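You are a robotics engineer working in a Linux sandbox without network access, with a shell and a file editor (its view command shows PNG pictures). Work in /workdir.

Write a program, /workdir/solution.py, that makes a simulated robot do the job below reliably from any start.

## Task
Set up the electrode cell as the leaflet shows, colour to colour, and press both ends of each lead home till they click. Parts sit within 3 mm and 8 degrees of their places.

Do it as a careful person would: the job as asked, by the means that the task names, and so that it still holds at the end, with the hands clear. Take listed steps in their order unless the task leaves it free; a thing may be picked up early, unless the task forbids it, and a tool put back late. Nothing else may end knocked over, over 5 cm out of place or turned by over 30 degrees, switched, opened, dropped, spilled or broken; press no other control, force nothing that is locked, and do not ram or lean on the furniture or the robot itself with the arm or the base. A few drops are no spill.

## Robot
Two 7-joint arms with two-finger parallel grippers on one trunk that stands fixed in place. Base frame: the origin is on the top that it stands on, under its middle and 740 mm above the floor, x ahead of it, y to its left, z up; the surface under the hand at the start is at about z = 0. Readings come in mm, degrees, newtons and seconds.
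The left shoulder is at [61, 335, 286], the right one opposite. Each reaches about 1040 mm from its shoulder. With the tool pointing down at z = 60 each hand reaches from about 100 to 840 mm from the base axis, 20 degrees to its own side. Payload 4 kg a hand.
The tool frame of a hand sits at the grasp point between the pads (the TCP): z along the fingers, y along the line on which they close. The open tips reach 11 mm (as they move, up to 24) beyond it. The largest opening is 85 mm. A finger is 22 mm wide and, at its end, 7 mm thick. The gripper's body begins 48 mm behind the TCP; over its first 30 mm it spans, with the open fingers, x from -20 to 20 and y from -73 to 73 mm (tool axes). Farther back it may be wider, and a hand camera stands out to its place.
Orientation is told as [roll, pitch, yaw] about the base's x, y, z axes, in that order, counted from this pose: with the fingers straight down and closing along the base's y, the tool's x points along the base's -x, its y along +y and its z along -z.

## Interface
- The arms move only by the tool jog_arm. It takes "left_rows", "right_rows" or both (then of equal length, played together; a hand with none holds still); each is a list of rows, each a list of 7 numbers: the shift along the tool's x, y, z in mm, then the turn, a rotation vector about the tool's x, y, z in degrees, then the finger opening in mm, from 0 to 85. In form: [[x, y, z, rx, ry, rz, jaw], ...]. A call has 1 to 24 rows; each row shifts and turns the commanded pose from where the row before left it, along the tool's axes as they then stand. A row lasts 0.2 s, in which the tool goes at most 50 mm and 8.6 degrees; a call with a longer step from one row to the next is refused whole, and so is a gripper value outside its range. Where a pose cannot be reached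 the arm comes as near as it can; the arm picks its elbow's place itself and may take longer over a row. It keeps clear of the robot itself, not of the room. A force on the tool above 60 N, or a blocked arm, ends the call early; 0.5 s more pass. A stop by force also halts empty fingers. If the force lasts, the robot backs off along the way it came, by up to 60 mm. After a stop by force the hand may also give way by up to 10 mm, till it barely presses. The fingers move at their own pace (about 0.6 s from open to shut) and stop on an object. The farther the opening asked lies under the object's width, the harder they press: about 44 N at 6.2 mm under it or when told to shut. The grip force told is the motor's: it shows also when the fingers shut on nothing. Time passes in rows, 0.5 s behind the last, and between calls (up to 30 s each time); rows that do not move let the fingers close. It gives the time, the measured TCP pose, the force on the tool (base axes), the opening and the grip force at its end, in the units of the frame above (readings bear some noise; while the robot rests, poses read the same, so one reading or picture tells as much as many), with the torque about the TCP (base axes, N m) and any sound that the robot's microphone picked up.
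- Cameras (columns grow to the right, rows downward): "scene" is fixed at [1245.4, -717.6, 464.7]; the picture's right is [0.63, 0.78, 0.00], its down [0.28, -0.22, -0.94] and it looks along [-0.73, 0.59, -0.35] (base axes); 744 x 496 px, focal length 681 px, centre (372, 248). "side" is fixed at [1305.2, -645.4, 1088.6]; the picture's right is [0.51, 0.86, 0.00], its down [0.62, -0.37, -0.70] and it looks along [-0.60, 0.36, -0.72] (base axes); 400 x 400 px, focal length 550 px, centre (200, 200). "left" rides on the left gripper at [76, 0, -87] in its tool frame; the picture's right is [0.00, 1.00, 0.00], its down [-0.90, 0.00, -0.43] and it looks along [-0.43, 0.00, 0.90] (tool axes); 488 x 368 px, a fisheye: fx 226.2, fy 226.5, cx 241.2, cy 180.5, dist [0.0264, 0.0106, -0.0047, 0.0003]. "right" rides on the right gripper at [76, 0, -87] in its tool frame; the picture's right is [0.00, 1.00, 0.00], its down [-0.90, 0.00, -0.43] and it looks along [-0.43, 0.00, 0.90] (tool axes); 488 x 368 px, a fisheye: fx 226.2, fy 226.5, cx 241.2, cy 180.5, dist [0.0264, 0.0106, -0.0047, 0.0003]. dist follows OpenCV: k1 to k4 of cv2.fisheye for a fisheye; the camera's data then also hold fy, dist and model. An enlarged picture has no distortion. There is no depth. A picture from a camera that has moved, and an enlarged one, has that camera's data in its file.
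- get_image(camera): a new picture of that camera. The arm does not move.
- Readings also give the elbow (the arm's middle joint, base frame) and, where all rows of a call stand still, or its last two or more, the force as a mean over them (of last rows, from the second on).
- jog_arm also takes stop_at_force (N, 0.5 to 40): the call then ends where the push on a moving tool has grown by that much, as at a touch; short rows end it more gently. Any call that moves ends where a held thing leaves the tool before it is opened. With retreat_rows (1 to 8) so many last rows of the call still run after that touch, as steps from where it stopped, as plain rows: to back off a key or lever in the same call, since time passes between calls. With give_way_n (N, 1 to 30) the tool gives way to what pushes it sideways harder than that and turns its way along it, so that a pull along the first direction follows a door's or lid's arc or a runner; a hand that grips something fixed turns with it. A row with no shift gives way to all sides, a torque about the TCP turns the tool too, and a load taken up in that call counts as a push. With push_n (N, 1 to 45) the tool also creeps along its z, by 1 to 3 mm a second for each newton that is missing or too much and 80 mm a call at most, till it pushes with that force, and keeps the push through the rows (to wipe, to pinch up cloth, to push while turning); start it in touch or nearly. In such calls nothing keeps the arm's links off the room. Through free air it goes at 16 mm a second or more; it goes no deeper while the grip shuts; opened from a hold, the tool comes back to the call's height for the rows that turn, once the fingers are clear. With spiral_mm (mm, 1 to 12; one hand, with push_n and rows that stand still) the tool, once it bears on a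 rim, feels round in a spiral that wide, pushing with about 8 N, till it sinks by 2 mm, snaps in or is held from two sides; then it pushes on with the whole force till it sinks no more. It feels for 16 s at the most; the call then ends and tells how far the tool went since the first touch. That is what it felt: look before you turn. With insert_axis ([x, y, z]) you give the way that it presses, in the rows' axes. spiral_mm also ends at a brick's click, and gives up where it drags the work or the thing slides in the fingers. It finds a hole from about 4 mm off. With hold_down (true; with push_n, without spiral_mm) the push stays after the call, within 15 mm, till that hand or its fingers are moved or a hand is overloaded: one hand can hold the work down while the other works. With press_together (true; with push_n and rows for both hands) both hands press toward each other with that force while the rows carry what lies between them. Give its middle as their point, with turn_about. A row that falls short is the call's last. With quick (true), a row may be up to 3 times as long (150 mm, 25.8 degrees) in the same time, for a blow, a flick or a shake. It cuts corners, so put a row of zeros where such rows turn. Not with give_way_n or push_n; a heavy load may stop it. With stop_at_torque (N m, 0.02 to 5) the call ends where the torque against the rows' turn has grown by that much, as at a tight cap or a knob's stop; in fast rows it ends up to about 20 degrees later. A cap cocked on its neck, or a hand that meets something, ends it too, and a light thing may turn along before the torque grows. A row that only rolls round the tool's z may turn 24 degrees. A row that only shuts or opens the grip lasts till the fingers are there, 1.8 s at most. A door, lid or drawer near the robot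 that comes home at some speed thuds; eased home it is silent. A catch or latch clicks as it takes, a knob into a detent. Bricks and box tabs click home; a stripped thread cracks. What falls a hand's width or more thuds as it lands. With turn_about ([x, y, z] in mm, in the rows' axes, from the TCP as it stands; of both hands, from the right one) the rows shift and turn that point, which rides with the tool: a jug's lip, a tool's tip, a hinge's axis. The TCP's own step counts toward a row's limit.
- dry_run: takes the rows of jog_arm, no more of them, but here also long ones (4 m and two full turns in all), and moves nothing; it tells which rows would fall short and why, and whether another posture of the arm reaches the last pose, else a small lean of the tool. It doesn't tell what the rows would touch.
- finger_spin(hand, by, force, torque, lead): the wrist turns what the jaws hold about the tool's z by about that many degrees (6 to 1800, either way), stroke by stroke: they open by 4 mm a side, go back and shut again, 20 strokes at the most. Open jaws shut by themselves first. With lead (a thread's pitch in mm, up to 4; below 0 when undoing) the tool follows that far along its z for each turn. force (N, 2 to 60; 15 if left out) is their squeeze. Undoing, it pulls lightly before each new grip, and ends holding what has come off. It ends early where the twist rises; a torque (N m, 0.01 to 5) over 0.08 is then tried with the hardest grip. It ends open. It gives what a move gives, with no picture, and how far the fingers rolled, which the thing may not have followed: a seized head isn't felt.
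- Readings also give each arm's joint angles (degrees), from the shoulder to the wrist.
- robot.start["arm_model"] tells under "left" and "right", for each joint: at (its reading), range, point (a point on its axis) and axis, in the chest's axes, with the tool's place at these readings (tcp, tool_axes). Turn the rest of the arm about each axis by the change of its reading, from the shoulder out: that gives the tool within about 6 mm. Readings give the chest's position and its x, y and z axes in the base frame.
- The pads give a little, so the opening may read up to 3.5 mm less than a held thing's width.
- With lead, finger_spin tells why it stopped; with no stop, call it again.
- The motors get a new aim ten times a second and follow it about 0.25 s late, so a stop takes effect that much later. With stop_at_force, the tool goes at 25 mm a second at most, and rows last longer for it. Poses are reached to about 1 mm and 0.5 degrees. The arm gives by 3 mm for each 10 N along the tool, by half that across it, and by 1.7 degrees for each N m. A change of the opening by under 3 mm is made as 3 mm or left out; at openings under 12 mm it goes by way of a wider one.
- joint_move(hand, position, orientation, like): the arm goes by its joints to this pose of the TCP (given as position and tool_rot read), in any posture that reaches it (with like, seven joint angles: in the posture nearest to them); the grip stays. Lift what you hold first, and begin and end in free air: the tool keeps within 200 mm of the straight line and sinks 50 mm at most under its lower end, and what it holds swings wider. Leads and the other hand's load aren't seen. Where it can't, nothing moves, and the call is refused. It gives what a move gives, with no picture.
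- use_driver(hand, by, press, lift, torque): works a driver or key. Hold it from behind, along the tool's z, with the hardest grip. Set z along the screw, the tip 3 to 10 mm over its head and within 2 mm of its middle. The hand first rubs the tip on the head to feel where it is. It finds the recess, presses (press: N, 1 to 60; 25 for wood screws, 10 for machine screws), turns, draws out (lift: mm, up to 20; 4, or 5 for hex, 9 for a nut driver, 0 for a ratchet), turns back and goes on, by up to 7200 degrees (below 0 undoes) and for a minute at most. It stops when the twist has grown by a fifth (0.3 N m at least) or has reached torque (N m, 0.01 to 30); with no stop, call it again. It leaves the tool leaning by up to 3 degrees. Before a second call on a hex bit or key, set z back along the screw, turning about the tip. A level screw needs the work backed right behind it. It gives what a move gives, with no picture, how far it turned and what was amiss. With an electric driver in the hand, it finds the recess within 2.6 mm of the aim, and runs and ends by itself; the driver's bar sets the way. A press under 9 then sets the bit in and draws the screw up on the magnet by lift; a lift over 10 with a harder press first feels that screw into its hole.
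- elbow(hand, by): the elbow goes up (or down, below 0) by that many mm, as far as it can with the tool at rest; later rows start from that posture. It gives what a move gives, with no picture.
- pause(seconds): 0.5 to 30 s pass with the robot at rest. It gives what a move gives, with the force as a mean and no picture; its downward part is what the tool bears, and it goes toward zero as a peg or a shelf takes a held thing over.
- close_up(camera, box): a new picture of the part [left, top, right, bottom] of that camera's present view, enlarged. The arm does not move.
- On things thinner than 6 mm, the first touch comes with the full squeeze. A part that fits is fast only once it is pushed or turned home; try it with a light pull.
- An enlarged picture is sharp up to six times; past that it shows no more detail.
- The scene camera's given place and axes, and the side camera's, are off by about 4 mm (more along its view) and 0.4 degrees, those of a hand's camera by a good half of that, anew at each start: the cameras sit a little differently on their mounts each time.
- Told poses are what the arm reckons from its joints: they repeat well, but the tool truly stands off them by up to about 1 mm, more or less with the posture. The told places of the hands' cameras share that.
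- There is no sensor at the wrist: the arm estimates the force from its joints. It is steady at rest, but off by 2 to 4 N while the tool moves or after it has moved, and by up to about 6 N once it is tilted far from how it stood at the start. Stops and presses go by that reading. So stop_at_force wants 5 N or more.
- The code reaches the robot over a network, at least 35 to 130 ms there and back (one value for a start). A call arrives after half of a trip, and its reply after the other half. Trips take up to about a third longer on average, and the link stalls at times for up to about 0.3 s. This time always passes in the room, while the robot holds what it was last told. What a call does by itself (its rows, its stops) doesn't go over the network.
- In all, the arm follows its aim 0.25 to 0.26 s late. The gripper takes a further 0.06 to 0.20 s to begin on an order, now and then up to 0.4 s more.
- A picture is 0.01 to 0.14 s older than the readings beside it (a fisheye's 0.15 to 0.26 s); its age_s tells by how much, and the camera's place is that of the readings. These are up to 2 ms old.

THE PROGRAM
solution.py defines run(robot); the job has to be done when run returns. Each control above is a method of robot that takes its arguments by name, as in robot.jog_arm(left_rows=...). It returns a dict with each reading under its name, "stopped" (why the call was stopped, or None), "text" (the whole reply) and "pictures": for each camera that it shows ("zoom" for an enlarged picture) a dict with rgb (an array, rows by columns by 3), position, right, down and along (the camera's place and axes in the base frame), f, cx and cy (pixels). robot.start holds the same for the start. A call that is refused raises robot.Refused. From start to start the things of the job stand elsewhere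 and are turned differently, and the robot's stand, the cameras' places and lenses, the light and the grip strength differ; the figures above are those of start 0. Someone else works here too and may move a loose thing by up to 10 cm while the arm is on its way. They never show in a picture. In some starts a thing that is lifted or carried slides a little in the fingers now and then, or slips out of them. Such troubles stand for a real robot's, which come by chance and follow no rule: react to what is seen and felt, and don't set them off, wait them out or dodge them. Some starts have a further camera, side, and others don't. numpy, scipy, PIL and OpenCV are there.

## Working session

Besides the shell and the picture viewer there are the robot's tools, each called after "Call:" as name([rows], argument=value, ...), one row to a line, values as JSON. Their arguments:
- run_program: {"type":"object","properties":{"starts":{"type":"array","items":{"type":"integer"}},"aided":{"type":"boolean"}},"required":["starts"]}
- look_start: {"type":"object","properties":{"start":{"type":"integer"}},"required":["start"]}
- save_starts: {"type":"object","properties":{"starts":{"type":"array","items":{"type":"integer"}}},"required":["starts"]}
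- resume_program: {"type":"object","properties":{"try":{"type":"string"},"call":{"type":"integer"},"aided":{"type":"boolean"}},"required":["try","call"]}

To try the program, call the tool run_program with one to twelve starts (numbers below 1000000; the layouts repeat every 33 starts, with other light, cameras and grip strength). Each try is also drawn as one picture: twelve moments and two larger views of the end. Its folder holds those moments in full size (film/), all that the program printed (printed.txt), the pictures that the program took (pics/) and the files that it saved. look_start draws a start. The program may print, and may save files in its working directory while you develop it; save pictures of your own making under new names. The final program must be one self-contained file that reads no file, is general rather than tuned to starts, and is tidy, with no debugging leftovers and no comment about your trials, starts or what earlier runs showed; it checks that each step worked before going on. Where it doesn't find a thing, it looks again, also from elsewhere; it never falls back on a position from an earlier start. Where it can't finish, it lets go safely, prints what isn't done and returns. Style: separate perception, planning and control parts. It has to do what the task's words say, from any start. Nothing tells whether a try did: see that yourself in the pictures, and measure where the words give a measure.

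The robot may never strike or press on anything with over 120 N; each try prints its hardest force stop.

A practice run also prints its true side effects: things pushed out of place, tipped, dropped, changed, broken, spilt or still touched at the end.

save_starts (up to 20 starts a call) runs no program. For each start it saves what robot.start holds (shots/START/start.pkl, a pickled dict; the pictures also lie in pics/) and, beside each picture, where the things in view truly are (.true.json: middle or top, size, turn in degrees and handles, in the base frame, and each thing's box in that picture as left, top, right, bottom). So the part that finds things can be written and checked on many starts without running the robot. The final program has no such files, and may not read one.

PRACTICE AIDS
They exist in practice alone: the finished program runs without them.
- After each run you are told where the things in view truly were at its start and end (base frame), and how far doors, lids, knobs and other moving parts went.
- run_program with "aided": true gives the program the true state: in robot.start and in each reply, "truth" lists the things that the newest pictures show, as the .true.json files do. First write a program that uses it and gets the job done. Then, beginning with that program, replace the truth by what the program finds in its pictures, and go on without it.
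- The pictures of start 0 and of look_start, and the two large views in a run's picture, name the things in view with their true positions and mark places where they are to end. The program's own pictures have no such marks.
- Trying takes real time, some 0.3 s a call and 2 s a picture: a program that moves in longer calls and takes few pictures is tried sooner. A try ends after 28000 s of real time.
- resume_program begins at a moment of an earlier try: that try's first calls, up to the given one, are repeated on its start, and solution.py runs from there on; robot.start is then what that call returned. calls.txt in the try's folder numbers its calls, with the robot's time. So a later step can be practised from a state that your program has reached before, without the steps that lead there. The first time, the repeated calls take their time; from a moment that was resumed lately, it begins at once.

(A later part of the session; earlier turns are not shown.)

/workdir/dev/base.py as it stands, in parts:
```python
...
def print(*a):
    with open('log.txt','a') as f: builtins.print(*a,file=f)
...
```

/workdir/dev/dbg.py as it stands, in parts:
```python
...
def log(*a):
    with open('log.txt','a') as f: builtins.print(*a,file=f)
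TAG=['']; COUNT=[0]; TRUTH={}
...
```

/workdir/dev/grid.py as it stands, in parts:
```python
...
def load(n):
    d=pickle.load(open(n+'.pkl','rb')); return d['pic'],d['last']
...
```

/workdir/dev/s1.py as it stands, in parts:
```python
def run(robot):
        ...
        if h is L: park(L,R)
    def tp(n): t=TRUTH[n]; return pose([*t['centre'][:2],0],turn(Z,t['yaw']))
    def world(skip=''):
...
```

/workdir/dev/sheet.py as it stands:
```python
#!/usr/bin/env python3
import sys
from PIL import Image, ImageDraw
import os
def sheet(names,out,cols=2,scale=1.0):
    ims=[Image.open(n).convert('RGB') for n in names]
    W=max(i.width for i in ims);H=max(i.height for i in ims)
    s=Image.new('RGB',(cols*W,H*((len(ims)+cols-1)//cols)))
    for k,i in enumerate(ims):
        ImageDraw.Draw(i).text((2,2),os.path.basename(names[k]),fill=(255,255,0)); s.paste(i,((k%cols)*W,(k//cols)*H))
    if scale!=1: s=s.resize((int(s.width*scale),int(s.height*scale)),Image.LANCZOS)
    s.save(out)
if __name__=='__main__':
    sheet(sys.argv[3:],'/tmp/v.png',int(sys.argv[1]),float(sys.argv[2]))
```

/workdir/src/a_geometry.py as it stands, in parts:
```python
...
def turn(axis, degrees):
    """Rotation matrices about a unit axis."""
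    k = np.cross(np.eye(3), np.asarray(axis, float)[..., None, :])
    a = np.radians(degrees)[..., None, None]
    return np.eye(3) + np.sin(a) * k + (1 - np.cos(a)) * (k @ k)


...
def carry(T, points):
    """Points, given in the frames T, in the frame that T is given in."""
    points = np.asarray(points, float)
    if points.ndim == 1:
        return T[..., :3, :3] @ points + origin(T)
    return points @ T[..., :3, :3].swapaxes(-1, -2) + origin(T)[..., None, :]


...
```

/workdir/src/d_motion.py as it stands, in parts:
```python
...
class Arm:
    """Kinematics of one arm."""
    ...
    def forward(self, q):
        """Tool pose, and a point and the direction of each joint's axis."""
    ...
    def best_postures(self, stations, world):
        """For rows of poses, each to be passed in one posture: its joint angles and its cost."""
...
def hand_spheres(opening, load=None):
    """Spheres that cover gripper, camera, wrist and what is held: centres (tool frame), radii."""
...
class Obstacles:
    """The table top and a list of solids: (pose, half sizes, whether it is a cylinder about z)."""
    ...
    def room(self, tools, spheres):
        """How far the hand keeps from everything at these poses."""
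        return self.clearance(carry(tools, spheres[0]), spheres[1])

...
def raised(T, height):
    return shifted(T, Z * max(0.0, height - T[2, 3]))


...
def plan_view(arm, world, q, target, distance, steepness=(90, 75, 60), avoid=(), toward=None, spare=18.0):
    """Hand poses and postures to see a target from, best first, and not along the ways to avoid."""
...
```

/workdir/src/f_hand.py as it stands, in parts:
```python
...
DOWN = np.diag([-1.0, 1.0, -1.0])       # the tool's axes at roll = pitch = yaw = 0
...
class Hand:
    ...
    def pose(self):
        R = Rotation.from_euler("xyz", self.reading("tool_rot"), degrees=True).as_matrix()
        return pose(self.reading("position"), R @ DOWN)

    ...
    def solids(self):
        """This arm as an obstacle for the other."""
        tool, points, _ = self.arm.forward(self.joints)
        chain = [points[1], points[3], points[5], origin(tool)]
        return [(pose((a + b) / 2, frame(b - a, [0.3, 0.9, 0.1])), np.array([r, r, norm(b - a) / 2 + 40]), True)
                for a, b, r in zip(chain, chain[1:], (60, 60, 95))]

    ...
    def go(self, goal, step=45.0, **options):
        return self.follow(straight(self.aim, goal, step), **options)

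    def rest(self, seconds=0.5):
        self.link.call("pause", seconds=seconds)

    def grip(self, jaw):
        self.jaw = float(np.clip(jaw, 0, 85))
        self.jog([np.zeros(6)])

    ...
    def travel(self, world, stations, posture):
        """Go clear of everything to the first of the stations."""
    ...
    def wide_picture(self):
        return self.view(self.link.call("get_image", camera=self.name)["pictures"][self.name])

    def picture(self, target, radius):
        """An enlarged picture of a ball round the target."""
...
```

Call:
run_program(starts=[0,1,2,3,5,7,9,10,11,12,14,17], aided=true)

```text
start 0: the program crashed; ended at 11 s after 4 calls; force stops 0; side effects: none; picture: runs/018_start0/film.png
truly, at the start (base frame, mm): glass cell middle [675.0, -281.0, 30.0], turned 177.0 degrees; stirring magnet middle [312.0, -171.0, 6.0], turned -155.0 degrees; cell lid middle [380.0, -289.0, 11.0], turned 134.0 degrees; green electrode middle [270.0, -76.0, 51.0], turned -32.0 degrees; red electrode middle [202.0, -34.0, 51.0], turned -32.0 degrees; blue electrode middle [304.0, -97.0, 51.0], turned -32.0 degrees; yellow gas tube middle [236.0, -55.0, 52.0], turned -32.0 degrees; green connector middle [736.0, -252.0, 9.0], turned 146.0 degrees; green plug middle [756.0, -300.0, 6.0], turned -123.0 degrees; red connector middle [509.0, -264.0, 8.0], turned 164.0 degrees; red plug middle [690.0, -210.0, 6.0], turned -94.0 degrees; blue connector middle [919.0, -57.0, 8.0], turned -164.0 degrees; blue plug middle [847.0, -91.0, 6.0], turned 88.0 degrees; leaflet middle [422.0, 162.0, 133.0], turned 5.0 degrees; potentiostat middle [530.0, -118.0, 56.0], turned 0.0 degrees; electrode holder middle [253.0, -65.0, 27.0], turned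 -32.0 degrees
truly, at the end (base frame, mm): glass cell middle [675.0, -281.0, 30.0], turned 177.0 degrees; stirring magnet middle [312.0, -171.0, 6.0], turned -155.0 degrees; cell lid middle [380.0, -289.0, 11.0], turned 134.0 degrees; green electrode middle [270.0, -76.0, 51.0], turned -32.0 degrees; red electrode middle [202.0, -34.0, 51.0], turned -32.0 degrees; blue electrode middle [304.0, -97.0, 51.0], turned -32.0 degrees; yellow gas tube middle [236.0, -55.0, 52.0], turned -32.0 degrees; green connector middle [736.0, -252.0, 9.0], turned 146.0 degrees; green plug middle [756.0, -300.0, 6.0], turned -123.0 degrees; red connector middle [509.0, -264.0, 8.0], turned 164.0 degrees; red plug middle [690.0, -210.0, 6.0], turned -94.0 degrees; blue connector middle [919.0, -57.0, 8.0], turned -164.0 degrees; blue plug middle [847.0, -91.0, 6.0], turned 88.0 degrees; leaflet middle [422.0, 162.0, 133.0], turned 5.0 degrees
Traceback (most recent call last):
  File "solution.py", line 592, in run
    h.travel(Obstacles(fixed+slab+o.solids()),[T],q)
    ~~~~~~~~^^^^^^^^^^^^^^^^^^^^^^^^^^^^^^^^^^^^^^^^
  File "solution.py", line 520, in travel
    raise Trouble("the arm was stopped on its way")
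<run_path>.Trouble: the arm was stopped on its way

start 1: the program ran to its end; ended at 126 s after 103 calls; force stops 0; side effects: none; picture: runs/018_start1/film.png
truly, at the start (base frame, mm): glass cell middle [384.0, -242.0, 30.0], turned 9.0 degrees; stirring magnet middle [505.0, -308.0, 6.0], turned 145.0 degrees; cell lid middle [350.0, -343.0, 11.0], turned -107.0 degrees; green electrode middle [260.0, -91.0, 51.0], turned -15.0 degrees; red electrode middle [183.0, -71.0, 51.0], turned -15.0 degrees; blue electrode middle [299.0, -101.0, 51.0], turned -15.0 degrees; yellow gas tube middle [222.0, -81.0, 52.0], turned -15.0 degrees; green connector middle [581.0, -224.0, 6.0], turned -123.0 degrees; green plug middle [879.0, -261.0, 6.0], turned -89.0 degrees; red connector middle [904.0, -32.0, 9.0], turned -4.0 degrees; red plug middle [829.0, -201.0, 6.0], turned 89.0 degrees; blue connector middle [723.0, -42.0, 6.0], turned -126.0 degrees; blue plug middle [844.0, 7.0, 6.0], turned -95.0 degrees; leaflet middle [569.0, 149.0, 133.0], turned 9.0 degrees; potentiostat middle [530.0, -118.0, 56.0], turned 0.0 degrees; electrode holder middle [241.0, -86.0, 27.0], turned -15.0 degrees
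truly, at the end (base frame, mm): glass cell middle [384.0, -242.0, 30.0], turned 9.0 degrees; stirring magnet middle [505.0, -308.0, 6.0], turned 145.0 degrees; cell lid middle [350.0, -343.0, 11.0], turned -107.0 degrees; green electrode middle [260.0, -91.0, 51.0], turned -15.0 degrees; red electrode middle [183.0, -71.0, 51.0], turned -15.0 degrees; blue electrode middle [299.0, -101.0, 51.0], turned -15.0 degrees; yellow gas tube middle [222.0, -81.0, 52.0], turned -15.0 degrees; green connector middle [581.0, -224.0, 6.0], turned -123.0 degrees; green plug middle [879.0, -261.0, 6.0], turned -89.0 degrees; red connector middle [904.0, -32.0, 9.0], turned -4.0 degrees; red plug middle [829.0, -201.0, 6.0], turned 89.0 degrees; blue connector middle [723.0, -42.0, 6.0], turned -126.0 degrees; blue plug middle [844.0, 7.0, 6.0], turned -95.0 degrees; blue lead middle [843.0, -76.0, 3.0]; red lead middle [933.0, -157.0, 4.0]; potentiostat middle [530.0, -118.0, 56.0], turned 0.0 degrees

start 2: the program crashed; ended at 10 s after 4 calls; force stops 0; side effects: none; picture: runs/018_start2/film.png
truly, at the start (base frame, mm): glass cell middle [458.0, -265.0, 30.0], turned 97.0 degrees; stirring magnet middle [623.0, -218.0, 6.0], turned -69.0 degrees; cell lid middle [266.0, -25.0, 11.0], turned 100.0 degrees; green electrode middle [284.0, -233.0, 51.0], turned -20.0 degrees; red electrode middle [209.0, -206.0, 51.0], turned -20.0 degrees; blue electrode middle [322.0, -247.0, 51.0], turned -20.0 degrees; yellow gas tube middle [246.0, -219.0, 52.0], turned -20.0 degrees; green connector middle [575.0, -254.0, 6.0], turned -157.0 degrees; green plug middle [852.0, -320.0, 6.0], turned -109.0 degrees; red connector middle [658.0, -22.0, 8.0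], turned -128.0 degrees; red plug middle [898.0, -151.0, 6.0], turned 114.0 degrees; blue connector middle [863.0, -59.0, 8.0], turned -34.0 degrees; blue plug middle [829.0, -118.0, 6.0], turned 124.0 degrees; leaflet middle [491.0, 190.0, 133.0], turned -16.0 degrees; potentiostat middle [580.0, -118.0, 56.0], turned 0.0 degrees; electrode holder middle [265.0, -226.0, 27.0], turned -20.0 degrees
truly, at the end (base frame, mm): glass cell middle [458.0, -265.0, 30.0], turned 97.0 degrees; stirring magnet middle [623.0, -218.0, 6.0], turned -69.0 degrees; cell lid middle [266.0, -25.0, 11.0], turned 100.0 degrees; green electrode middle [284.0, -233.0, 51.0], turned -20.0 degrees; red electrode middle [209.0, -206.0, 51.0], turned -20.0 degrees; blue electrode middle [322.0, -247.0, 51.0], turned -20.0 degrees; yellow gas tube middle [246.0, -219.0, 52.0], turned -20.0 degrees; green connector middle [575.0, -254.0, 6.0], turned -157.0 degrees; green plug middle [852.0, -320.0, 6.0], turned -109.0 degrees; red connector middle [658.0, -22.0, 8.0], turned -128.0 degrees; red plug middle [898.0, -151.0, 6.0], turned 114.0 degrees; blue connector middle [863.0, -59.0, 8.0], turned -34.0 degrees; blue plug middle [829.0, -118.0, 6.0], turned 124.0 degrees; leaflet middle [491.0, 190.0, 133.0], turned -16.0 degrees
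Traceback (most recent call last):
  File "solution.py", line 592, in run
    h.travel(Obstacles(fixed+slab+o.solids()),[T],q)
    ~~~~~~~~^^^^^^^^^^^^^^^^^^^^^^^^^^^^^^^^^^^^^^^^
  File "solution.py", line 520, in travel
    raise Trouble("the arm was stopped on its way")
<run_path>.Trouble: the arm was stopped on its way

start 3: the program crashed; ended at 9 s after 4 calls; force stops 0; side effects: none; picture: runs/018_start3/film.png
truly, at the start (base frame, mm): glass cell middle [308.0, -344.0, 30.0], turned -109.0 degrees; stirring magnet middle [732.0, -294.0, 6.0], turned -149.0 degrees; cell lid middle [168.0, -269.0, 11.0], turned -167.0 degrees; green electrode middle [117.0, -126.0, 51.0], turned -9.0 degrees; red electrode middle [38.0, -114.0, 51.0], turned -9.0 degrees; blue electrode middle [156.0, -132.0, 51.0], turned -9.0 degrees; yellow gas tube middle [77.0, -120.0, 52.0], turned -9.0 degrees; green connector middle [817.0, -270.0, 8.0], turned -57.0 degrees; green plug middle [675.0, -358.0, 6.0], turned 68.0 degrees; red connector middle [705.0, 4.0, 8.0], turned 55.0 degrees; red plug middle [682.0, -163.0, 6.0], turned -129.0 degrees; blue connector middle [531.0, -5.0, 8.0], turned 122.0 degrees; blue plug middle [733.0, -77.0, 6.0], turned 83.0 degrees; leaflet middle [486.0, 182.0, 133.0], turned 12.0 degrees; potentiostat middle [430.0, -118.0, 56.0], turned 0.0 degrees; blue lead middle [656.0, -51.0, 2.0]
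truly, at the end (base frame, mm): glass cell middle [308.0, -344.0, 30.0], turned -109.0 degrees; stirring magnet middle [732.0, -294.0, 6.0], turned -149.0 degrees; cell lid middle [168.0, -269.0, 11.0], turned -167.0 degrees; green electrode middle [117.0, -126.0, 51.0], turned -9.0 degrees; red electrode middle [38.0, -114.0, 51.0], turned -9.0 degrees; blue electrode middle [156.0, -132.0, 51.0], turned -9.0 degrees; yellow gas tube middle [77.0, -120.0, 52.0], turned -9.0 degrees; green connector middle [817.0, -270.0, 8.0], turned -57.0 degrees; green plug middle [675.0, -358.0, 6.0], turned 68.0 degrees; red connector middle [705.0, 4.0, 8.0], turned 55.0 degrees; red plug middle [682.0, -163.0, 6.0], turned -129.0 degrees; blue connector middle [531.0, -5.0, 8.0], turned 122.0 degrees; blue plug middle [733.0, -77.0, 6.0], turned 83.0 degrees; leaflet middle [486.0, 182.0, 133.0], turned 12.0 degrees
Traceback (most recent call last):
  File "solution.py", line 592, in run
    h.travel(Obstacles(fixed+slab+o.solids()),[T],q)
    ~~~~~~~~^^^^^^^^^^^^^^^^^^^^^^^^^^^^^^^^^^^^^^^^
  File "solution.py", line 520, in travel
    raise Trouble("the arm was stopped on its way")
<run_path>.Trouble: the arm was stopped on its way

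start 5: the program crashed; ended at 9 s after 4 calls; force stops 0; side effects: none; picture: runs/018_start5/film.png
truly, at the start (base frame, mm): glass cell middle [289.0, -285.0, 30.0], turned 67.0 degrees; stirring magnet middle [608.0, -212.0, 6.0], turned -109.0 degrees; cell lid middle [421.0, -255.0, 11.0], turned -99.0 degrees; green electrode middle [268.0, -156.0, 51.0], turned -19.0 degrees; red electrode middle [192.0, -130.0, 51.0], turned -19.0 degrees; blue electrode middle [306.0, -168.0, 51.0], turned -19.0 degrees; yellow gas tube middle [230.0, -143.0, 52.0], turned -19.0 degrees; green connector middle [734.0, -246.0, 7.0], turned 167.0 degrees; green plug middle [843.0, -203.0, 6.0], turned -91.0 degrees; red connector middle [655.0, -10.0, 8.0], turned -27.0 degrees; red plug middle [859.0, -147.0, 6.0], turned 96.0 degrees; blue connector middle [518.0, 28.0, 8.0], turned 86.0 degrees; blue plug middle [801.0, -18.0, 6.0], turned 96.0 degrees; leaflet middle [594.0, 219.0, 133.0], turned -1.0 degrees; potentiostat middle [530.0, -118.0, 56.0], turned 0.0 degrees; blue lead middle [682.0, -11.0, 4.0]
truly, at the end (base frame, mm): glass cell middle [289.0, -285.0, 30.0], turned 67.0 degrees; stirring magnet middle [608.0, -212.0, 6.0], turned -109.0 degrees; cell lid middle [421.0, -255.0, 11.0], turned -99.0 degrees; green electrode middle [268.0, -156.0, 51.0], turned -19.0 degrees; red electrode middle [192.0, -130.0, 51.0], turned -19.0 degrees; blue electrode middle [306.0, -168.0, 51.0], turned -19.0 degrees; yellow gas tube middle [230.0, -143.0, 52.0], turned -19.0 degrees; green connector middle [734.0, -246.0, 7.0], turned 167.0 degrees; green plug middle [843.0, -203.0, 6.0], turned -91.0 degrees; red connector middle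 [655.0, -10.0, 8.0], turned -27.0 degrees; red plug middle [859.0, -147.0, 6.0], turned 96.0 degrees; blue connector middle [518.0, 28.0, 8.0], turned 86.0 degrees; blue plug middle [801.0, -18.0, 6.0], turned 96.0 degrees; leaflet middle [594.0, 219.0, 133.0], turned -1.0 degrees
Traceback (most recent call last):
  File "solution.py", line 592, in run
    h.travel(Obstacles(fixed+slab+o.solids()),[T],q)
    ~~~~~~~~^^^^^^^^^^^^^^^^^^^^^^^^^^^^^^^^^^^^^^^^
  File "solution.py", line 520, in travel
    raise Trouble("the arm was stopped on its way")
<run_path>.Trouble: the arm was stopped on its way

start 7: the program crashed; ended at 11 s after 4 calls; force stops 0; side effects: none; picture: runs/018_start7/film.png
truly, at the start (base frame, mm): glass cell middle [433.0, 9.0, 30.0], turned 107.0 degrees; stirring magnet middle [635.0, -223.0, 6.0], turned 139.0 degrees; cell lid middle [356.0, -307.0, 11.0], turned 31.0 degrees; green electrode middle [257.0, -155.0, 51.0], turned -10.0 degrees; red electrode middle [179.0, -141.0, 51.0], turned -10.0 degrees; blue electrode middle [297.0, -163.0, 51.0], turned -10.0 degrees; yellow gas tube middle [218.0, -148.0, 52.0], turned -10.0 degrees; green connector middle [723.0, -254.0, 7.0], turned -114.0 degrees; green plug middle [799.0, -233.0, 6.0], turned -88.0 degrees; red connector middle [720.0, -213.0, 8.0], turned 139.0 degrees; red plug middle [844.0, -197.0, 6.0], turned -134.0 degrees; blue connector middle [841.0, -381.0, 8.0], turned 128.0 degrees; blue plug middle [809.0, -48.0, 6.0], turned 113.0 degrees; leaflet middle [508.0, 207.0, 133.0], turned 14.0 degrees; potentiostat middle [530.0, -118.0, 56.0], turned 0.0 degrees; electrode holder middle [238.0, -152.0, 27.0], turned -10.0 degrees
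truly, at the end (base frame, mm): glass cell middle [433.0, 9.0, 30.0], turned 107.0 degrees; stirring magnet middle [635.0, -223.0, 6.0], turned 139.0 degrees; cell lid middle [356.0, -307.0, 11.0], turned 31.0 degrees; green electrode middle [257.0, -155.0, 51.0], turned -10.0 degrees; red electrode middle [179.0, -141.0, 51.0], turned -10.0 degrees; blue electrode middle [297.0, -163.0, 51.0], turned -10.0 degrees; yellow gas tube middle [218.0, -148.0, 52.0], turned -10.0 degrees; green connector middle [723.0, -254.0, 7.0], turned -114.0 degrees; green plug middle [799.0, -233.0, 6.0], turned -88.0 degrees; red connector middle [720.0, -213.0, 8.0], turned 139.0 degrees; red plug middle [844.0, -197.0, 6.0], turned -134.0 degrees; blue connector middle [841.0, -381.0, 8.0], turned 128.0 degrees; blue plug middle [809.0, -48.0, 6.0], turned 113.0 degrees; leaflet middle [508.0, 207.0, 133.0], turned 14.0 degrees
Traceback (most recent call last):
  File "solution.py", line 592, in run
    h.travel(Obstacles(fixed+slab+o.solids()),[T],q)
    ~~~~~~~~^^^^^^^^^^^^^^^^^^^^^^^^^^^^^^^^^^^^^^^^
  File "solution.py", line 520, in travel
    raise Trouble("the arm was stopped on its way")
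<run_path>.Trouble: the arm was stopped on its way

start 9: the program crashed; ended at 10 s after 4 calls; force stops 0; side effects: none; picture: runs/018_start9/film.png
truly, at the start (base frame, mm): glass cell middle [593.0, -279.0, 30.0], turned -172.0 degrees; stirring magnet middle [265.0, -306.0, 6.0], turned -68.0 degrees; cell lid middle [258.0, -11.0, 11.0], turned 36.0 degrees; green electrode middle [267.0, -200.0, 51.0], turned -8.0 degrees; red electrode middle [188.0, -189.0, 51.0], turned -8.0 degrees; blue electrode middle [306.0, -205.0, 51.0], turned -8.0 degrees; yellow gas tube middle [227.0, -194.0, 52.0], turned -8.0 degrees; green connector middle [719.0, -164.0, 7.0], turned -39.0 degrees; green plug middle [839.0, -313.0, 6.0], turned -126.0 degrees; red connector middle [625.0, 12.0, 6.0], turned -173.0 degrees; red plug middle [818.0, -218.0, 6.0], turned 77.0 degrees; blue connector middle [746.0, -285.0, 6.0], turned -47.0 degrees; blue plug middle [820.0, -82.0, 6.0], turned 104.0 degrees; leaflet middle [633.0, 183.0, 133.0], turned -5.0 degrees; potentiostat middle [530.0, -118.0, 56.0], turned 0.0 degrees; electrode holder middle [247.0, -197.0, 27.0], turned -8.0 degrees
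truly, at the end (base frame, mm): glass cell middle [593.0, -279.0, 30.0], turned -172.0 degrees; stirring magnet middle [265.0, -306.0, 6.0], turned -68.0 degrees; cell lid middle [258.0, -11.0, 11.0], turned 36.0 degrees; green electrode middle [267.0, -200.0, 51.0], turned -8.0 degrees; red electrode middle [188.0, -189.0, 51.0], turned -8.0 degrees; blue electrode middle [306.0, -205.0, 51.0], turned -8.0 degrees; yellow gas tube middle [227.0, -194.0, 52.0], turned -8.0 degrees; green connector middle [719.0, -164.0, 7.0], turned -39.0 degrees; green plug middle [839.0, -313.0, 6.0], turned -126.0 degrees; red connector middle [625.0, 12.0, 6.0], turned -173.0 degrees; red plug middle [818.0, -218.0, 6.0], turned 77.0 degrees; blue connector middle [746.0, -285.0, 6.0], turned -47.0 degrees; blue plug middle [820.0, -82.0, 6.0], turned 104.0 degrees; leaflet middle [633.0, 183.0, 133.0], turned -5.0 degrees
Traceback (most recent call last):
  File "solution.py", line 592, in run
    h.travel(Obstacles(fixed+slab+o.solids()),[T],q)
    ~~~~~~~~^^^^^^^^^^^^^^^^^^^^^^^^^^^^^^^^^^^^^^^^
  File "solution.py", line 520, in travel
    raise Trouble("the arm was stopped on its way")
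<run_path>.Trouble: the arm was stopped on its way

start 10: the program ran to its end; ended at 121 s after 103 calls; force stops 0; side effects: none; picture: runs/018_start10/film.png
truly, at the start (base frame, mm): glass cell middle [726.0, -291.0, 30.0], turned 32.0 degrees; stirring magnet middle [506.0, 52.0, 6.0], turned -16.0 degrees; cell lid middle [262.0, -329.0, 11.0], turned -12.0 degrees; green electrode middle [385.0, -198.0, 51.0], turned -25.0 degrees; red electrode middle [312.0, -164.0, 51.0], turned -25.0 degrees; blue electrode middle [421.0, -214.0, 51.0], turned -25.0 degrees; yellow gas tube middle [348.0, -181.0, 52.0], turned -25.0 degrees; green connector middle [877.0, -317.0, 8.0], turned 167.0 degrees; green plug middle [1005.0, -247.0, 6.0], turned -108.0 degrees; red connector middle [489.0, 98.0, 7.0], turned -67.0 degrees; red plug middle [803.0, -22.0, 6.0], turned 110.0 degrees; blue connector middle [845.0, -43.0, 8.0], turned 78.0 degrees; blue plug middle [943.0, 3.0, 6.0], turned 80.0 degrees; electrode holder middle [367.0, -189.0, 27.0], turned -25.0 degrees; potentiostat middle [630.0, -118.0, 56.0], turned 0.0 degrees
truly, at the end (base frame, mm): glass cell middle [726.0, -291.0, 30.0], turned 32.0 degrees; stirring magnet middle [506.0, 52.0, 6.0], turned -16.0 degrees; cell lid middle [262.0, -329.0, 11.0], turned -12.0 degrees; green electrode middle [385.0, -198.0, 51.0], turned -25.0 degrees; red electrode middle [312.0, -164.0, 51.0], turned -25.0 degrees; blue electrode middle [421.0, -214.0, 51.0], turned -25.0 degrees; yellow gas tube middle [348.0, -181.0, 52.0], turned -25.0 degrees; green connector middle [877.0, -317.0, 8.0], turned 167.0 degrees; green plug middle [1005.0, -247.0, 6.0], turned -108.0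 degrees; red connector middle [489.0, 98.0, 7.0], turned -67.0 degrees; red plug middle [803.0, -22.0, 6.0], turned 110.0 degrees; blue connector middle [845.0, -43.0, 8.0], turned 78.0 degrees; blue plug middle [943.0, 3.0, 6.0], turned 80.0 degrees; blue lead middle [974.0, -33.0, 3.0]; red lead middle [667.0, 36.0, 2.0]; potentiostat middle [630.0, -118.0, 56.0], turned 0.0 degrees

start 11: the program crashed; ended at 9 s after 4 calls; force stops 0; side effects: none; picture: runs/018_start11/film.png
truly, at the start (base frame, mm): glass cell middle [693.0, 259.0, 30.0], turned 50.0 degrees; stirring magnet middle [373.0, 182.0, 6.0], turned -122.0 degrees; cell lid middle [789.0, 291.0, 11.0], turned -13.0 degrees; green electrode middle [821.0, 127.0, 51.0], turned -178.0 degrees; red electrode middle [901.0, 130.0, 51.0], turned -178.0 degrees; blue electrode middle [781.0, 126.0, 51.0], turned -178.0 degrees; yellow gas tube middle [861.0, 129.0, 52.0], turned -178.0 degrees; green connector middle [349.0, 326.0, 7.0], turned -10.0 degrees; green plug middle [333.0, 359.0, 6.0], turned 74.0 degrees; red connector middle [618.0, 227.0, 7.0], turned -170.0 degrees; red plug middle [270.0, 199.0, 6.0], turned -95.0 degrees; blue connector middle [357.0, 50.0, 7.0], turned -144.0 degrees; blue plug middle [257.0, -2.0, 6.0], turned -104.0 degrees; leaflet middle [688.0, -142.0, 133.0], turned -179.0 degrees; potentiostat middle [570.0, 118.0, 56.0], turned 180.0 degrees; red lead middle [420.0, 218.0, 2.0]
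truly, at the end (base frame, mm): glass cell middle [693.0, 259.0, 30.0], turned 50.0 degrees; stirring magnet middle [373.0, 182.0, 6.0], turned -122.0 degrees; cell lid middle [789.0, 291.0, 11.0], turned -13.0 degrees; green electrode middle [821.0, 127.0, 51.0], turned -178.0 degrees; red electrode middle [901.0, 130.0, 51.0], turned -178.0 degrees; blue electrode middle [781.0, 126.0, 51.0], turned -178.0 degrees; yellow gas tube middle [861.0, 129.0, 52.0], turned -178.0 degrees; green connector middle [349.0, 326.0, 7.0], turned -10.0 degrees; green plug middle [333.0, 359.0, 6.0], turned 74.0 degrees; red connector middle [618.0, 227.0, 7.0], turned -170.0 degrees; red plug middle [270.0, 199.0, 6.0], turned -95.0 degrees; blue connector middle [357.0, 50.0, 7.0], turned -144.0 degrees; blue plug middle [257.0, -2.0, 6.0], turned -104.0 degrees; leaflet middle [688.0, -142.0, 133.0], turned -179.0 degrees
Traceback (most recent call last):
  File "solution.py", line 592, in run
    h.travel(Obstacles(fixed+slab+o.solids()),[T],q)
    ~~~~~~~~^^^^^^^^^^^^^^^^^^^^^^^^^^^^^^^^^^^^^^^^
  File "solution.py", line 520, in travel
    raise Trouble("the arm was stopped on its way")
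<run_path>.Trouble: the arm was stopped on its way

start 12: the program crashed; ended at 22 s after 18 calls; force stops 0; side effects: none; picture: runs/018_start12/film.png
truly, at the start (base frame, mm): glass cell middle [194.0, -335.0, 30.0], turned -162.0 degrees; stirring magnet middle [673.0, -262.0, 6.0], turned 145.0 degrees; cell lid middle [368.0, -252.0, 11.0], turned -138.0 degrees; green electrode middle [286.0, -105.0, 51.0], turned -20.0 degrees; red electrode middle [211.0, -78.0, 51.0], turned -20.0 degrees; blue electrode middle [324.0, -119.0, 51.0], turned -20.0 degrees; yellow gas tube middle [249.0, -91.0, 52.0], turned -20.0 degrees; green connector middle [598.0, -283.0, 8.0], turned 94.0 degrees; green plug middle [817.0, -333.0, 6.0], turned -95.0 degrees; red connector middle [517.0, -275.0, 7.0], turned 57.0 degrees; red plug middle [849.0, -195.0, 6.0], turned -160.0 degrees; blue connector middle [733.0, -298.0, 8.0], turned 34.0 degrees; blue plug middle [702.0, -14.0, 6.0], turned 111.0 degrees; leaflet middle [485.0, 191.0, 133.0], turned -6.0 degrees; potentiostat middle [530.0, -118.0, 56.0], turned 0.0 degrees; electrode holder middle [268.0, -98.0, 27.0], turned -20.0 degrees
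truly, at the end (base frame, mm): glass cell middle [194.0, -335.0, 30.0], turned -162.0 degrees; stirring magnet middle [673.0, -262.0, 6.0], turned 145.0 degrees; cell lid middle [368.0, -252.0, 11.0], turned -138.0 degrees; green electrode middle [286.0, -105.0, 51.0], turned -20.0 degrees; red electrode middle [211.0, -78.0, 51.0], turned -20.0 degrees; blue electrode middle [324.0, -119.0, 51.0], turned -20.0 degrees; yellow gas tube middle [249.0, -91.0, 52.0], turned -20.0 degrees; green connector middle [598.0, -283.0, 8.0], turned 94.0 degrees; green plug middle [817.0, -333.0, 6.0], turned -95.0 degrees; red connector middle [517.0, -275.0, 7.0], turned 57.0 degrees; red plug middle [849.0, -195.0, 6.0], turned -160.0 degrees; blue connector middle [733.0, -298.0, 8.0], turned 34.0 degrees; blue plug middle [702.0, -14.0, 6.0], turned 111.0 degrees; leaflet middle [485.0, 191.0, 133.0], turned -6.0 degrees
Traceback (most recent call last):
  File "solution.py", line 592, in run
    h.travel(Obstacles(fixed+slab+o.solids()),[T],q)
    ~~~~~~~~^^^^^^^^^^^^^^^^^^^^^^^^^^^^^^^^^^^^^^^^
  File "solution.py", line 520, in travel
    raise Trouble("the arm was stopped on its way")
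<run_path>.Trouble: the arm was stopped on its way

start 14: the program crashed; ended at 8 s after 4 calls; force stops 0; side effects: none; picture: runs/018_start14/film.png
truly, at the start (base frame, mm): glass cell middle [704.0, -337.0, 30.0], turned 33.0 degrees; stirring magnet middle [513.0, -227.0, 6.0], turned 172.0 degrees; cell lid middle [494.0, -336.0, 11.0], turned 175.0 degrees; green electrode middle [308.0, -240.0, 51.0], turned 6.0 degrees; red electrode middle [229.0, -248.0, 51.0], turned 6.0 degrees; blue electrode middle [348.0, -235.0, 51.0], turned 6.0 degrees; yellow gas tube middle [268.0, -244.0, 52.0], turned 6.0 degrees; green connector middle [594.0, -4.0, 8.0], turned 70.0 degrees; green plug middle [744.0, -241.0, 6.0], turned -89.0 degrees; red connector middle [830.0, -13.0, 7.0], turned 152.0 degrees; red plug middle [840.0, -179.0, 6.0], turned 103.0 degrees; blue connector middle [744.0, -38.0, 8.0], turned 108.0 degrees; blue plug middle [844.0, 6.0, 6.0], turned 126.0 degrees; leaflet middle [461.0, 164.0, 133.0], turned 4.0 degrees; potentiostat middle [530.0, -118.0, 56.0], turned 0.0 degrees; electrode holder middle [288.0, -242.0, 27.0], turned 6.0 degrees
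truly, at the end (base frame, mm): glass cell middle [704.0, -337.0, 30.0], turned 33.0 degrees; stirring magnet middle [513.0, -227.0, 6.0], turned 172.0 degrees; cell lid middle [494.0, -336.0, 11.0], turned 175.0 degrees; green electrode middle [308.0, -240.0, 51.0], turned 6.0 degrees; red electrode middle [229.0, -248.0, 51.0], turned 6.0 degrees; blue electrode middle [348.0, -235.0, 51.0], turned 6.0 degrees; yellow gas tube middle [268.0, -244.0, 52.0], turned 6.0 degrees; green connector middle [594.0, -4.0, 8.0], turned 70.0 degrees; green plug middle [744.0, -241.0, 6.0], turned -89.0 degrees; red connector middle [830.0, -13.0, 7.0], turned 152.0 degrees; red plug middle [840.0, -179.0, 6.0], turned 103.0 degrees; blue connector middle [744.0, -38.0, 8.0], turned 108.0 degrees; blue plug middle [844.0, 6.0, 6.0], turned 126.0 degrees; leaflet middle [461.0, 164.0, 133.0], turned 4.0 degrees
Traceback (most recent call last):
  File "solution.py", line 592, in run
    h.travel(Obstacles(fixed+slab+o.solids()),[T],q)
    ~~~~~~~~^^^^^^^^^^^^^^^^^^^^^^^^^^^^^^^^^^^^^^^^
  File "solution.py", line 520, in travel
    raise Trouble("the arm was stopped on its way")
<run_path>.Trouble: the arm was stopped on its way

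start 17: the program ran to its end; ended at 119 s after 103 calls; force stops 0; side effects: none; picture: runs/018_start17/film.png
truly, at the start (base frame, mm): glass cell middle [470.0, -265.0, 30.0], turned -44.0 degrees; stirring magnet middle [391.0, -305.0, 6.0], turned -173.0 degrees; cell lid middle [216.0, -274.0, 11.0], turned 103.0 degrees; green electrode middle [265.0, -33.0, 51.0], turned 23.0 degrees; red electrode middle [191.0, -63.0, 51.0], turned 23.0 degrees; blue electrode middle [302.0, -17.0, 51.0], turned 23.0 degrees; yellow gas tube middle [228.0, -48.0, 52.0], turned 23.0 degrees; green connector middle [726.0, -246.0, 6.0], turned -154.0 degrees; green plug middle [844.0, -203.0, 7.0], turned -107.0 degrees; red connector middle [764.0, -89.0, 7.0], turned -138.0 degrees; red plug middle [774.0, -234.0, 6.0], turned 111.0 degrees; blue connector middle [572.0, -224.0, 6.0], turned -84.0 degrees; blue plug middle [844.0, -32.0, 6.0], turned 86.0 degrees; potentiostat middle [530.0, -118.0, 56.0], turned 0.0 degrees; leaflet middle [610.0, 175.0, 133.0], turned -12.0 degrees; blue lead middle [724.0, -140.0, 3.0]
truly, at the end (base frame, mm): glass cell middle [470.0, -265.0, 30.0], turned -44.0 degrees; stirring magnet middle [391.0, -305.0, 6.0], turned -173.0 degrees; cell lid middle [216.0, -274.0, 11.0], turned 103.0 degrees; green electrode middle [265.0, -33.0, 51.0], turned 23.0 degrees; red electrode middle [191.0, -63.0, 51.0], turned 23.0 degrees; blue electrode middle [302.0, -17.0, 51.0], turned 23.0 degrees; yellow gas tube middle [228.0, -48.0, 52.0], turned 23.0 degrees; green connector middle [726.0, -246.0, 6.0], turned -154.0 degrees; green plug middle [844.0, -203.0, 7.0], turned -107.0 degrees; red connector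 middle [764.0, -89.0, 7.0], turned -138.0 degrees; red plug middle [774.0, -234.0, 6.0], turned 111.0 degrees; blue connector middle [572.0, -224.0, 6.0], turned -84.0 degrees; blue plug middle [844.0, -32.0, 6.0], turned 86.0 degrees; blue lead middle [724.0, -140.0, 3.0]; red lead middle [825.0, -182.0, 3.0]; green lead middle [856.0, -263.0, 3.0]
```

```bash
cd /workdir; grep -v '^  #' runs/018_*/log.txt; grep -h "reach\|stopped" runs/018_*/log.txt | cut -c1-300; grep -c joint runs/018_*/log.txt | tr '\n' ' '
```

```text
runs/018_start1/log.txt:cpu 2.497479746
runs/018_start10/log.txt:cpu 2.476177007
runs/018_start17/log.txt:cpu 2.254104776
  #4 t10.7 jog_a l16 [632.8, 255.7, 366.0] [-22, 4, 65] q [-12, 24, -21, 70, -2, 67, 109] F [0.2, 1.3, 0.8] o 85.2  ['the left upper arm leant on something, up to 40 N', 'hardest press of base, trunk or arm so far: 34 N', 'stops so far: 1', 'stopped in row 13 (left hand): the arm was blocked (upper 
  #4 t8.5 jog_a r16 [649.1, -310.7, 359.5] [26, 12, -79] q [-10, 23, -3, 75, -20, 62, 112] F [0.3, 2.0, 0.8] o 85.3  ['the right forearm leant on something, up to 19 N', 'stops so far: 1', 'stopped in row 16 (right hand): the arm was blocked (forearm on something outside); the commanded pose is now 
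  #18 t21.8 jog_a l10 [368.8, 270.4, 410.7] [-10, 4, 72] q [43, -9, 32, 96, -1, 83, 97] F [-1.0, -1.7, -1.2] o 85.1  ['the left upper arm leant on something, up to 60 N', 'hardest press of base, trunk or arm so far: 56 N', 'stops so far: 1', 'stopped in row 5 (left hand): the arm was blocked (upper 
  #4 t7.7 jog_a l16 [648.9, 311.3, 358.3] [-25, 12, 79] q [-8, 23, 0, 75, -21, 63, 113] F [1.6, 0.1, 1.0] o 85.2  ['the left forearm leant on something, up to 37 N', 'stops so far: 1', 'stopped in row 16 (left hand): the arm was blocked (forearm on something outside); the commanded pose is now the m
  #4 t10.2 jog_a l12 [680.4, 276.5, 372.9] [-25, 0, 53] q [-10, 29, -14, 62, -8, 69, 128] F [1.8, -0.1, 0.6] o 85.3  ['the left upper arm leant on something, up to 57 N', 'hardest press of base, trunk or arm so far: 47 N', 'stops so far: 1', 'stopped in row 12 (left hand): the arm was blocked (upper
  #4 t8.8 jog_a l16 [652.5, 304.6, 362.9] [-26, 14, 80] q [-9, 23, -2, 75, -22, 62, 111] F [0.5, -0.8, -0.4] o 85.3  ['the left forearm leant on something, up to 42 N', 'hardest press of base, trunk or arm so far: 32 N', 'stops so far: 1', 'stopped in row 16 (left hand): the arm was blocked; the com
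  #4 t9.4 jog_a l12 [682.3, 284.6, 373.3] [-26, 0, 54] q [-10, 29, -12, 62, -10, 69, 129] F [0.1, 0.5, -0.9] o 85.1  ['the left upper arm leant on something, up to 51 N', 'hardest press of base, trunk or arm so far: 51 N', 'stops so far: 1', 'stopped in row 12 (left hand): the arm was blocked (upper
  #4 t10.7 jog_a l16 [647.4, 299.9, 358.7] [-25, 12, 79] q [-13, 23, -10, 75, -15, 61, 108] F [-2.2, 1.9, 0.4] o 85.1  ['the left forearm leant on something, up to 24 N', 'stops so far: 1', 'stopped in row 16 (left hand): the arm was blocked; the commanded pose is now the measured one']
  #4 t9.6 jog_a l12 [688.7, 289.8, 375.0] [-27, 1, 56] q [-10, 29, -10, 61, -12, 69, 129] F [2.3, 1.2, -0.7] o 85.2  ['the left upper arm leant on something, up to 79 N', 'hardest press of base, trunk or arm so far: 66 N', 'stops so far: 1', 'stopped in row 12 (left hand): the arm was blocked (upper
runs/018_start0/log.txt:0 runs/018_start1/log.txt:0 runs/018_start10/log.txt:0 runs/018_start11/log.txt:0 runs/018_start12/log.txt:0 runs/018_start14/log.txt:0 runs/018_start17/log.txt:0 runs/018_start2/log.txt:0 runs/018_start3/log.txt:0 runs/018_start5/log.txt:0 runs/018_start7/log.txt:0 runs/018_start9/log.txt:0 
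```

```bash
cd /workdir; cat > /tmp/t2.py <<'EOF'
exec(open('/workdir/dev/lib.py').read().split("if __name__")[0])
import re
for s in (0,1,2,3,5,7,9,10,11,12,14,17):
    m=pickle.load(open(f'/workdir/shots/{s}/start.pkl','rb')); chest=pose(m['chest position'],np.array(m['chest axes']).T)
    h='right' if s==11 else 'left'; A=Arm(m['arm_model'][h],chest); out=[]
    for l in open(f'/workdir/runs/018_start{s}/log.txt'):
        g=re.search(r'jog_a (.)\d+ .* q (\[.*?\])',l)
        if g and g[1]==h[0]:
            T,P,_=A.forward(np.radians(eval(g[2]))); c,r=hand_spheres(85); out.append((round(abs(P[3,1])),round(abs(P[5,1])),round((abs(carry(T,c)[:,1])+r).max()),'HIT' if 'leant' in l else ''))
    print(s,np.round(m['pictures']['scene']['position']),m['left_elbow'][1],m['right_elbow'][1],out)
EOF
python3 /tmp/t2.py; ls runs/018_start0/film | tail -1; python3 dev/sheet.py 2 0.8 runs/018_start0/film/11* runs/018_start12/film/11*
```

```text
0 [1245. -718.  465.] 290.9 -555.8 [(274, 91, 169, ''), (371, 323, 380, 'HIT')]
1 [1354. -526.  332.] 313.1 -470.9 [(314, 108, 186, ''), (316, 246, 304, ''), (316, 246, 304, ''), (316, 246, 304, ''), (335, 247, 305, ''), (360, 248, 306, ''), (336, 346, 406, '')]
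2 [1126. -871.  413.] 219.9 -502.0 [(197, 15, 93, ''), (371, 352, 410, 'HIT')]
3 [1380. -635.  892.] 267.1 -258.0 [(266, 66, 146, ''), (361, 393, 451, 'HIT')]
5 [1138. -669.  610.] 237.9 -545.8 [(226, 50, 128, ''), (371, 361, 419, 'HIT')]
7 [  33. -832.  533.] 289.9 -481.1 [(289, 82, 162, ''), (372, 384, 442, 'HIT')]
9 [1183. -777.  397.] 222.0 -487.0 [(203, 24, 102, ''), (371, 371, 429, 'HIT')]
10 [1375. -661.  401.] 302.0 -250.0 [(305, 96, 174, ''), (310, 249, 307, ''), (307, 241, 299, ''), (307, 241, 299, ''), (334, 241, 299, ''), (367, 215, 280, ''), (340, 351, 410, '')]
11 [1248.  738.  356.] 475.0 -277.1 [(274, 77, 156, ''), (364, 396, 454, 'HIT')]
12 [1085. -905.  544.] 180.2 -572.0 [(181, 11, 88, ''), (243, 246, 304, ''), (239, 243, 301, ''), (239, 243, 301, ''), (350, 348, 406, ''), (377, 310, 368, 'HIT')]
14 [1148. -763.  635.] 266.0 -275.8 [(264, 63, 141, ''), (358, 395, 453, 'HIT')]
17 [1074. -731.  616.] 262.1 -471.9 [(261, 60, 137, ''), (310, 249, 307, ''), (310, 249, 307, ''), (310, 249, 307, ''), (334, 247, 305, ''), (365, 213, 279, ''), (340, 350, 410, '')]
11_11s.png
```

View /tmp/v.png

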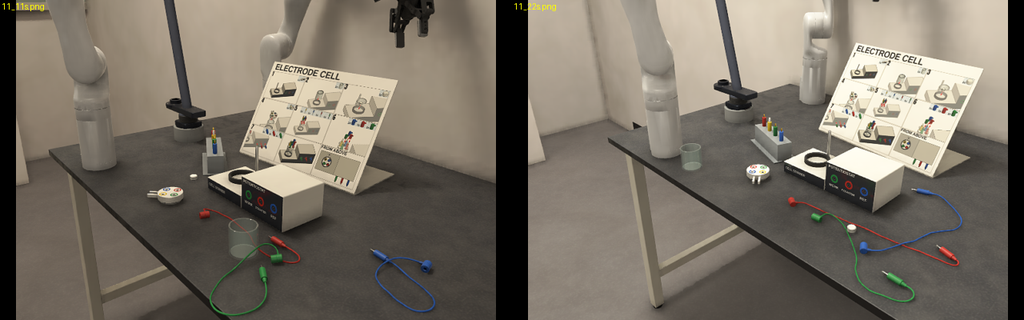

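```bash
cd /workdir; python3 - <<'EOF'
s=open('dev/s1.py').read()
a=s.index("    slab="); b=s.index("    def tp(n)")
s=s[:a]+'''    side=np.sign(robot.start['pictures']['scene']['position'][1])
    fixed+=[(pose([500,-side*520,500]),np.array([1500,100,1000.]),False),(pose([-330,0,500]),np.array([100,1000,1000.]),False)]
    slab=[(pose([650,0,0]),np.array([500,600,270.]),False)]
    R,L=(hands['right'],hands['left']) if side<0 else (hands['left'],hands['right'])
    for h in (L,R): h.go(raised(h.aim,380))
    W=Obstacles(fixed+slab+R.solids())
    c=pose([300,-side*270,500],DOWN@turn(Z,np.arange(0,360,30.))); c=c[W.room(c,hand_spheres(85))>20]; q,cost=L.arm.best_postures(c[:,None],W); i=np.argmin(cost+abs(q-L.joints).max(-1))
    L.travel(W,[c[i]],q[i])
    h,o=R,L
    for x in(180,520,860):
        t=np.array([x,side*140,0.])
        T,q=plan_view(h.arm,Obstacles(fixed+o.solids()),h.joints,t,520)[0]
        h.travel(Obstacles(fixed+slab+o.solids()),[T],q)
        h.rest(); TAG[0]='wide'; h.wide_picture(); TAG[0]='tile'; h.picture(t,280)
        if x==860:
            for s in(-1,1): TAG[0]='finger'; h.picture(carry(h.pose,[5,s*48,-8]),28)
            h.grip(26); h.rest(); TAG[0]='pads'; h.picture(carry(h.pose,[5,0,5]),30); h.grip(85)
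'''+s[b:]
open('dev/s1.py','w').write(s)
EOF
dev/mk.sh src/a_geometry.py src/b_view.py src/d_motion.py src/f_hand.py dev/dbg.py dev/s1.py
```

```text
(no output)
```

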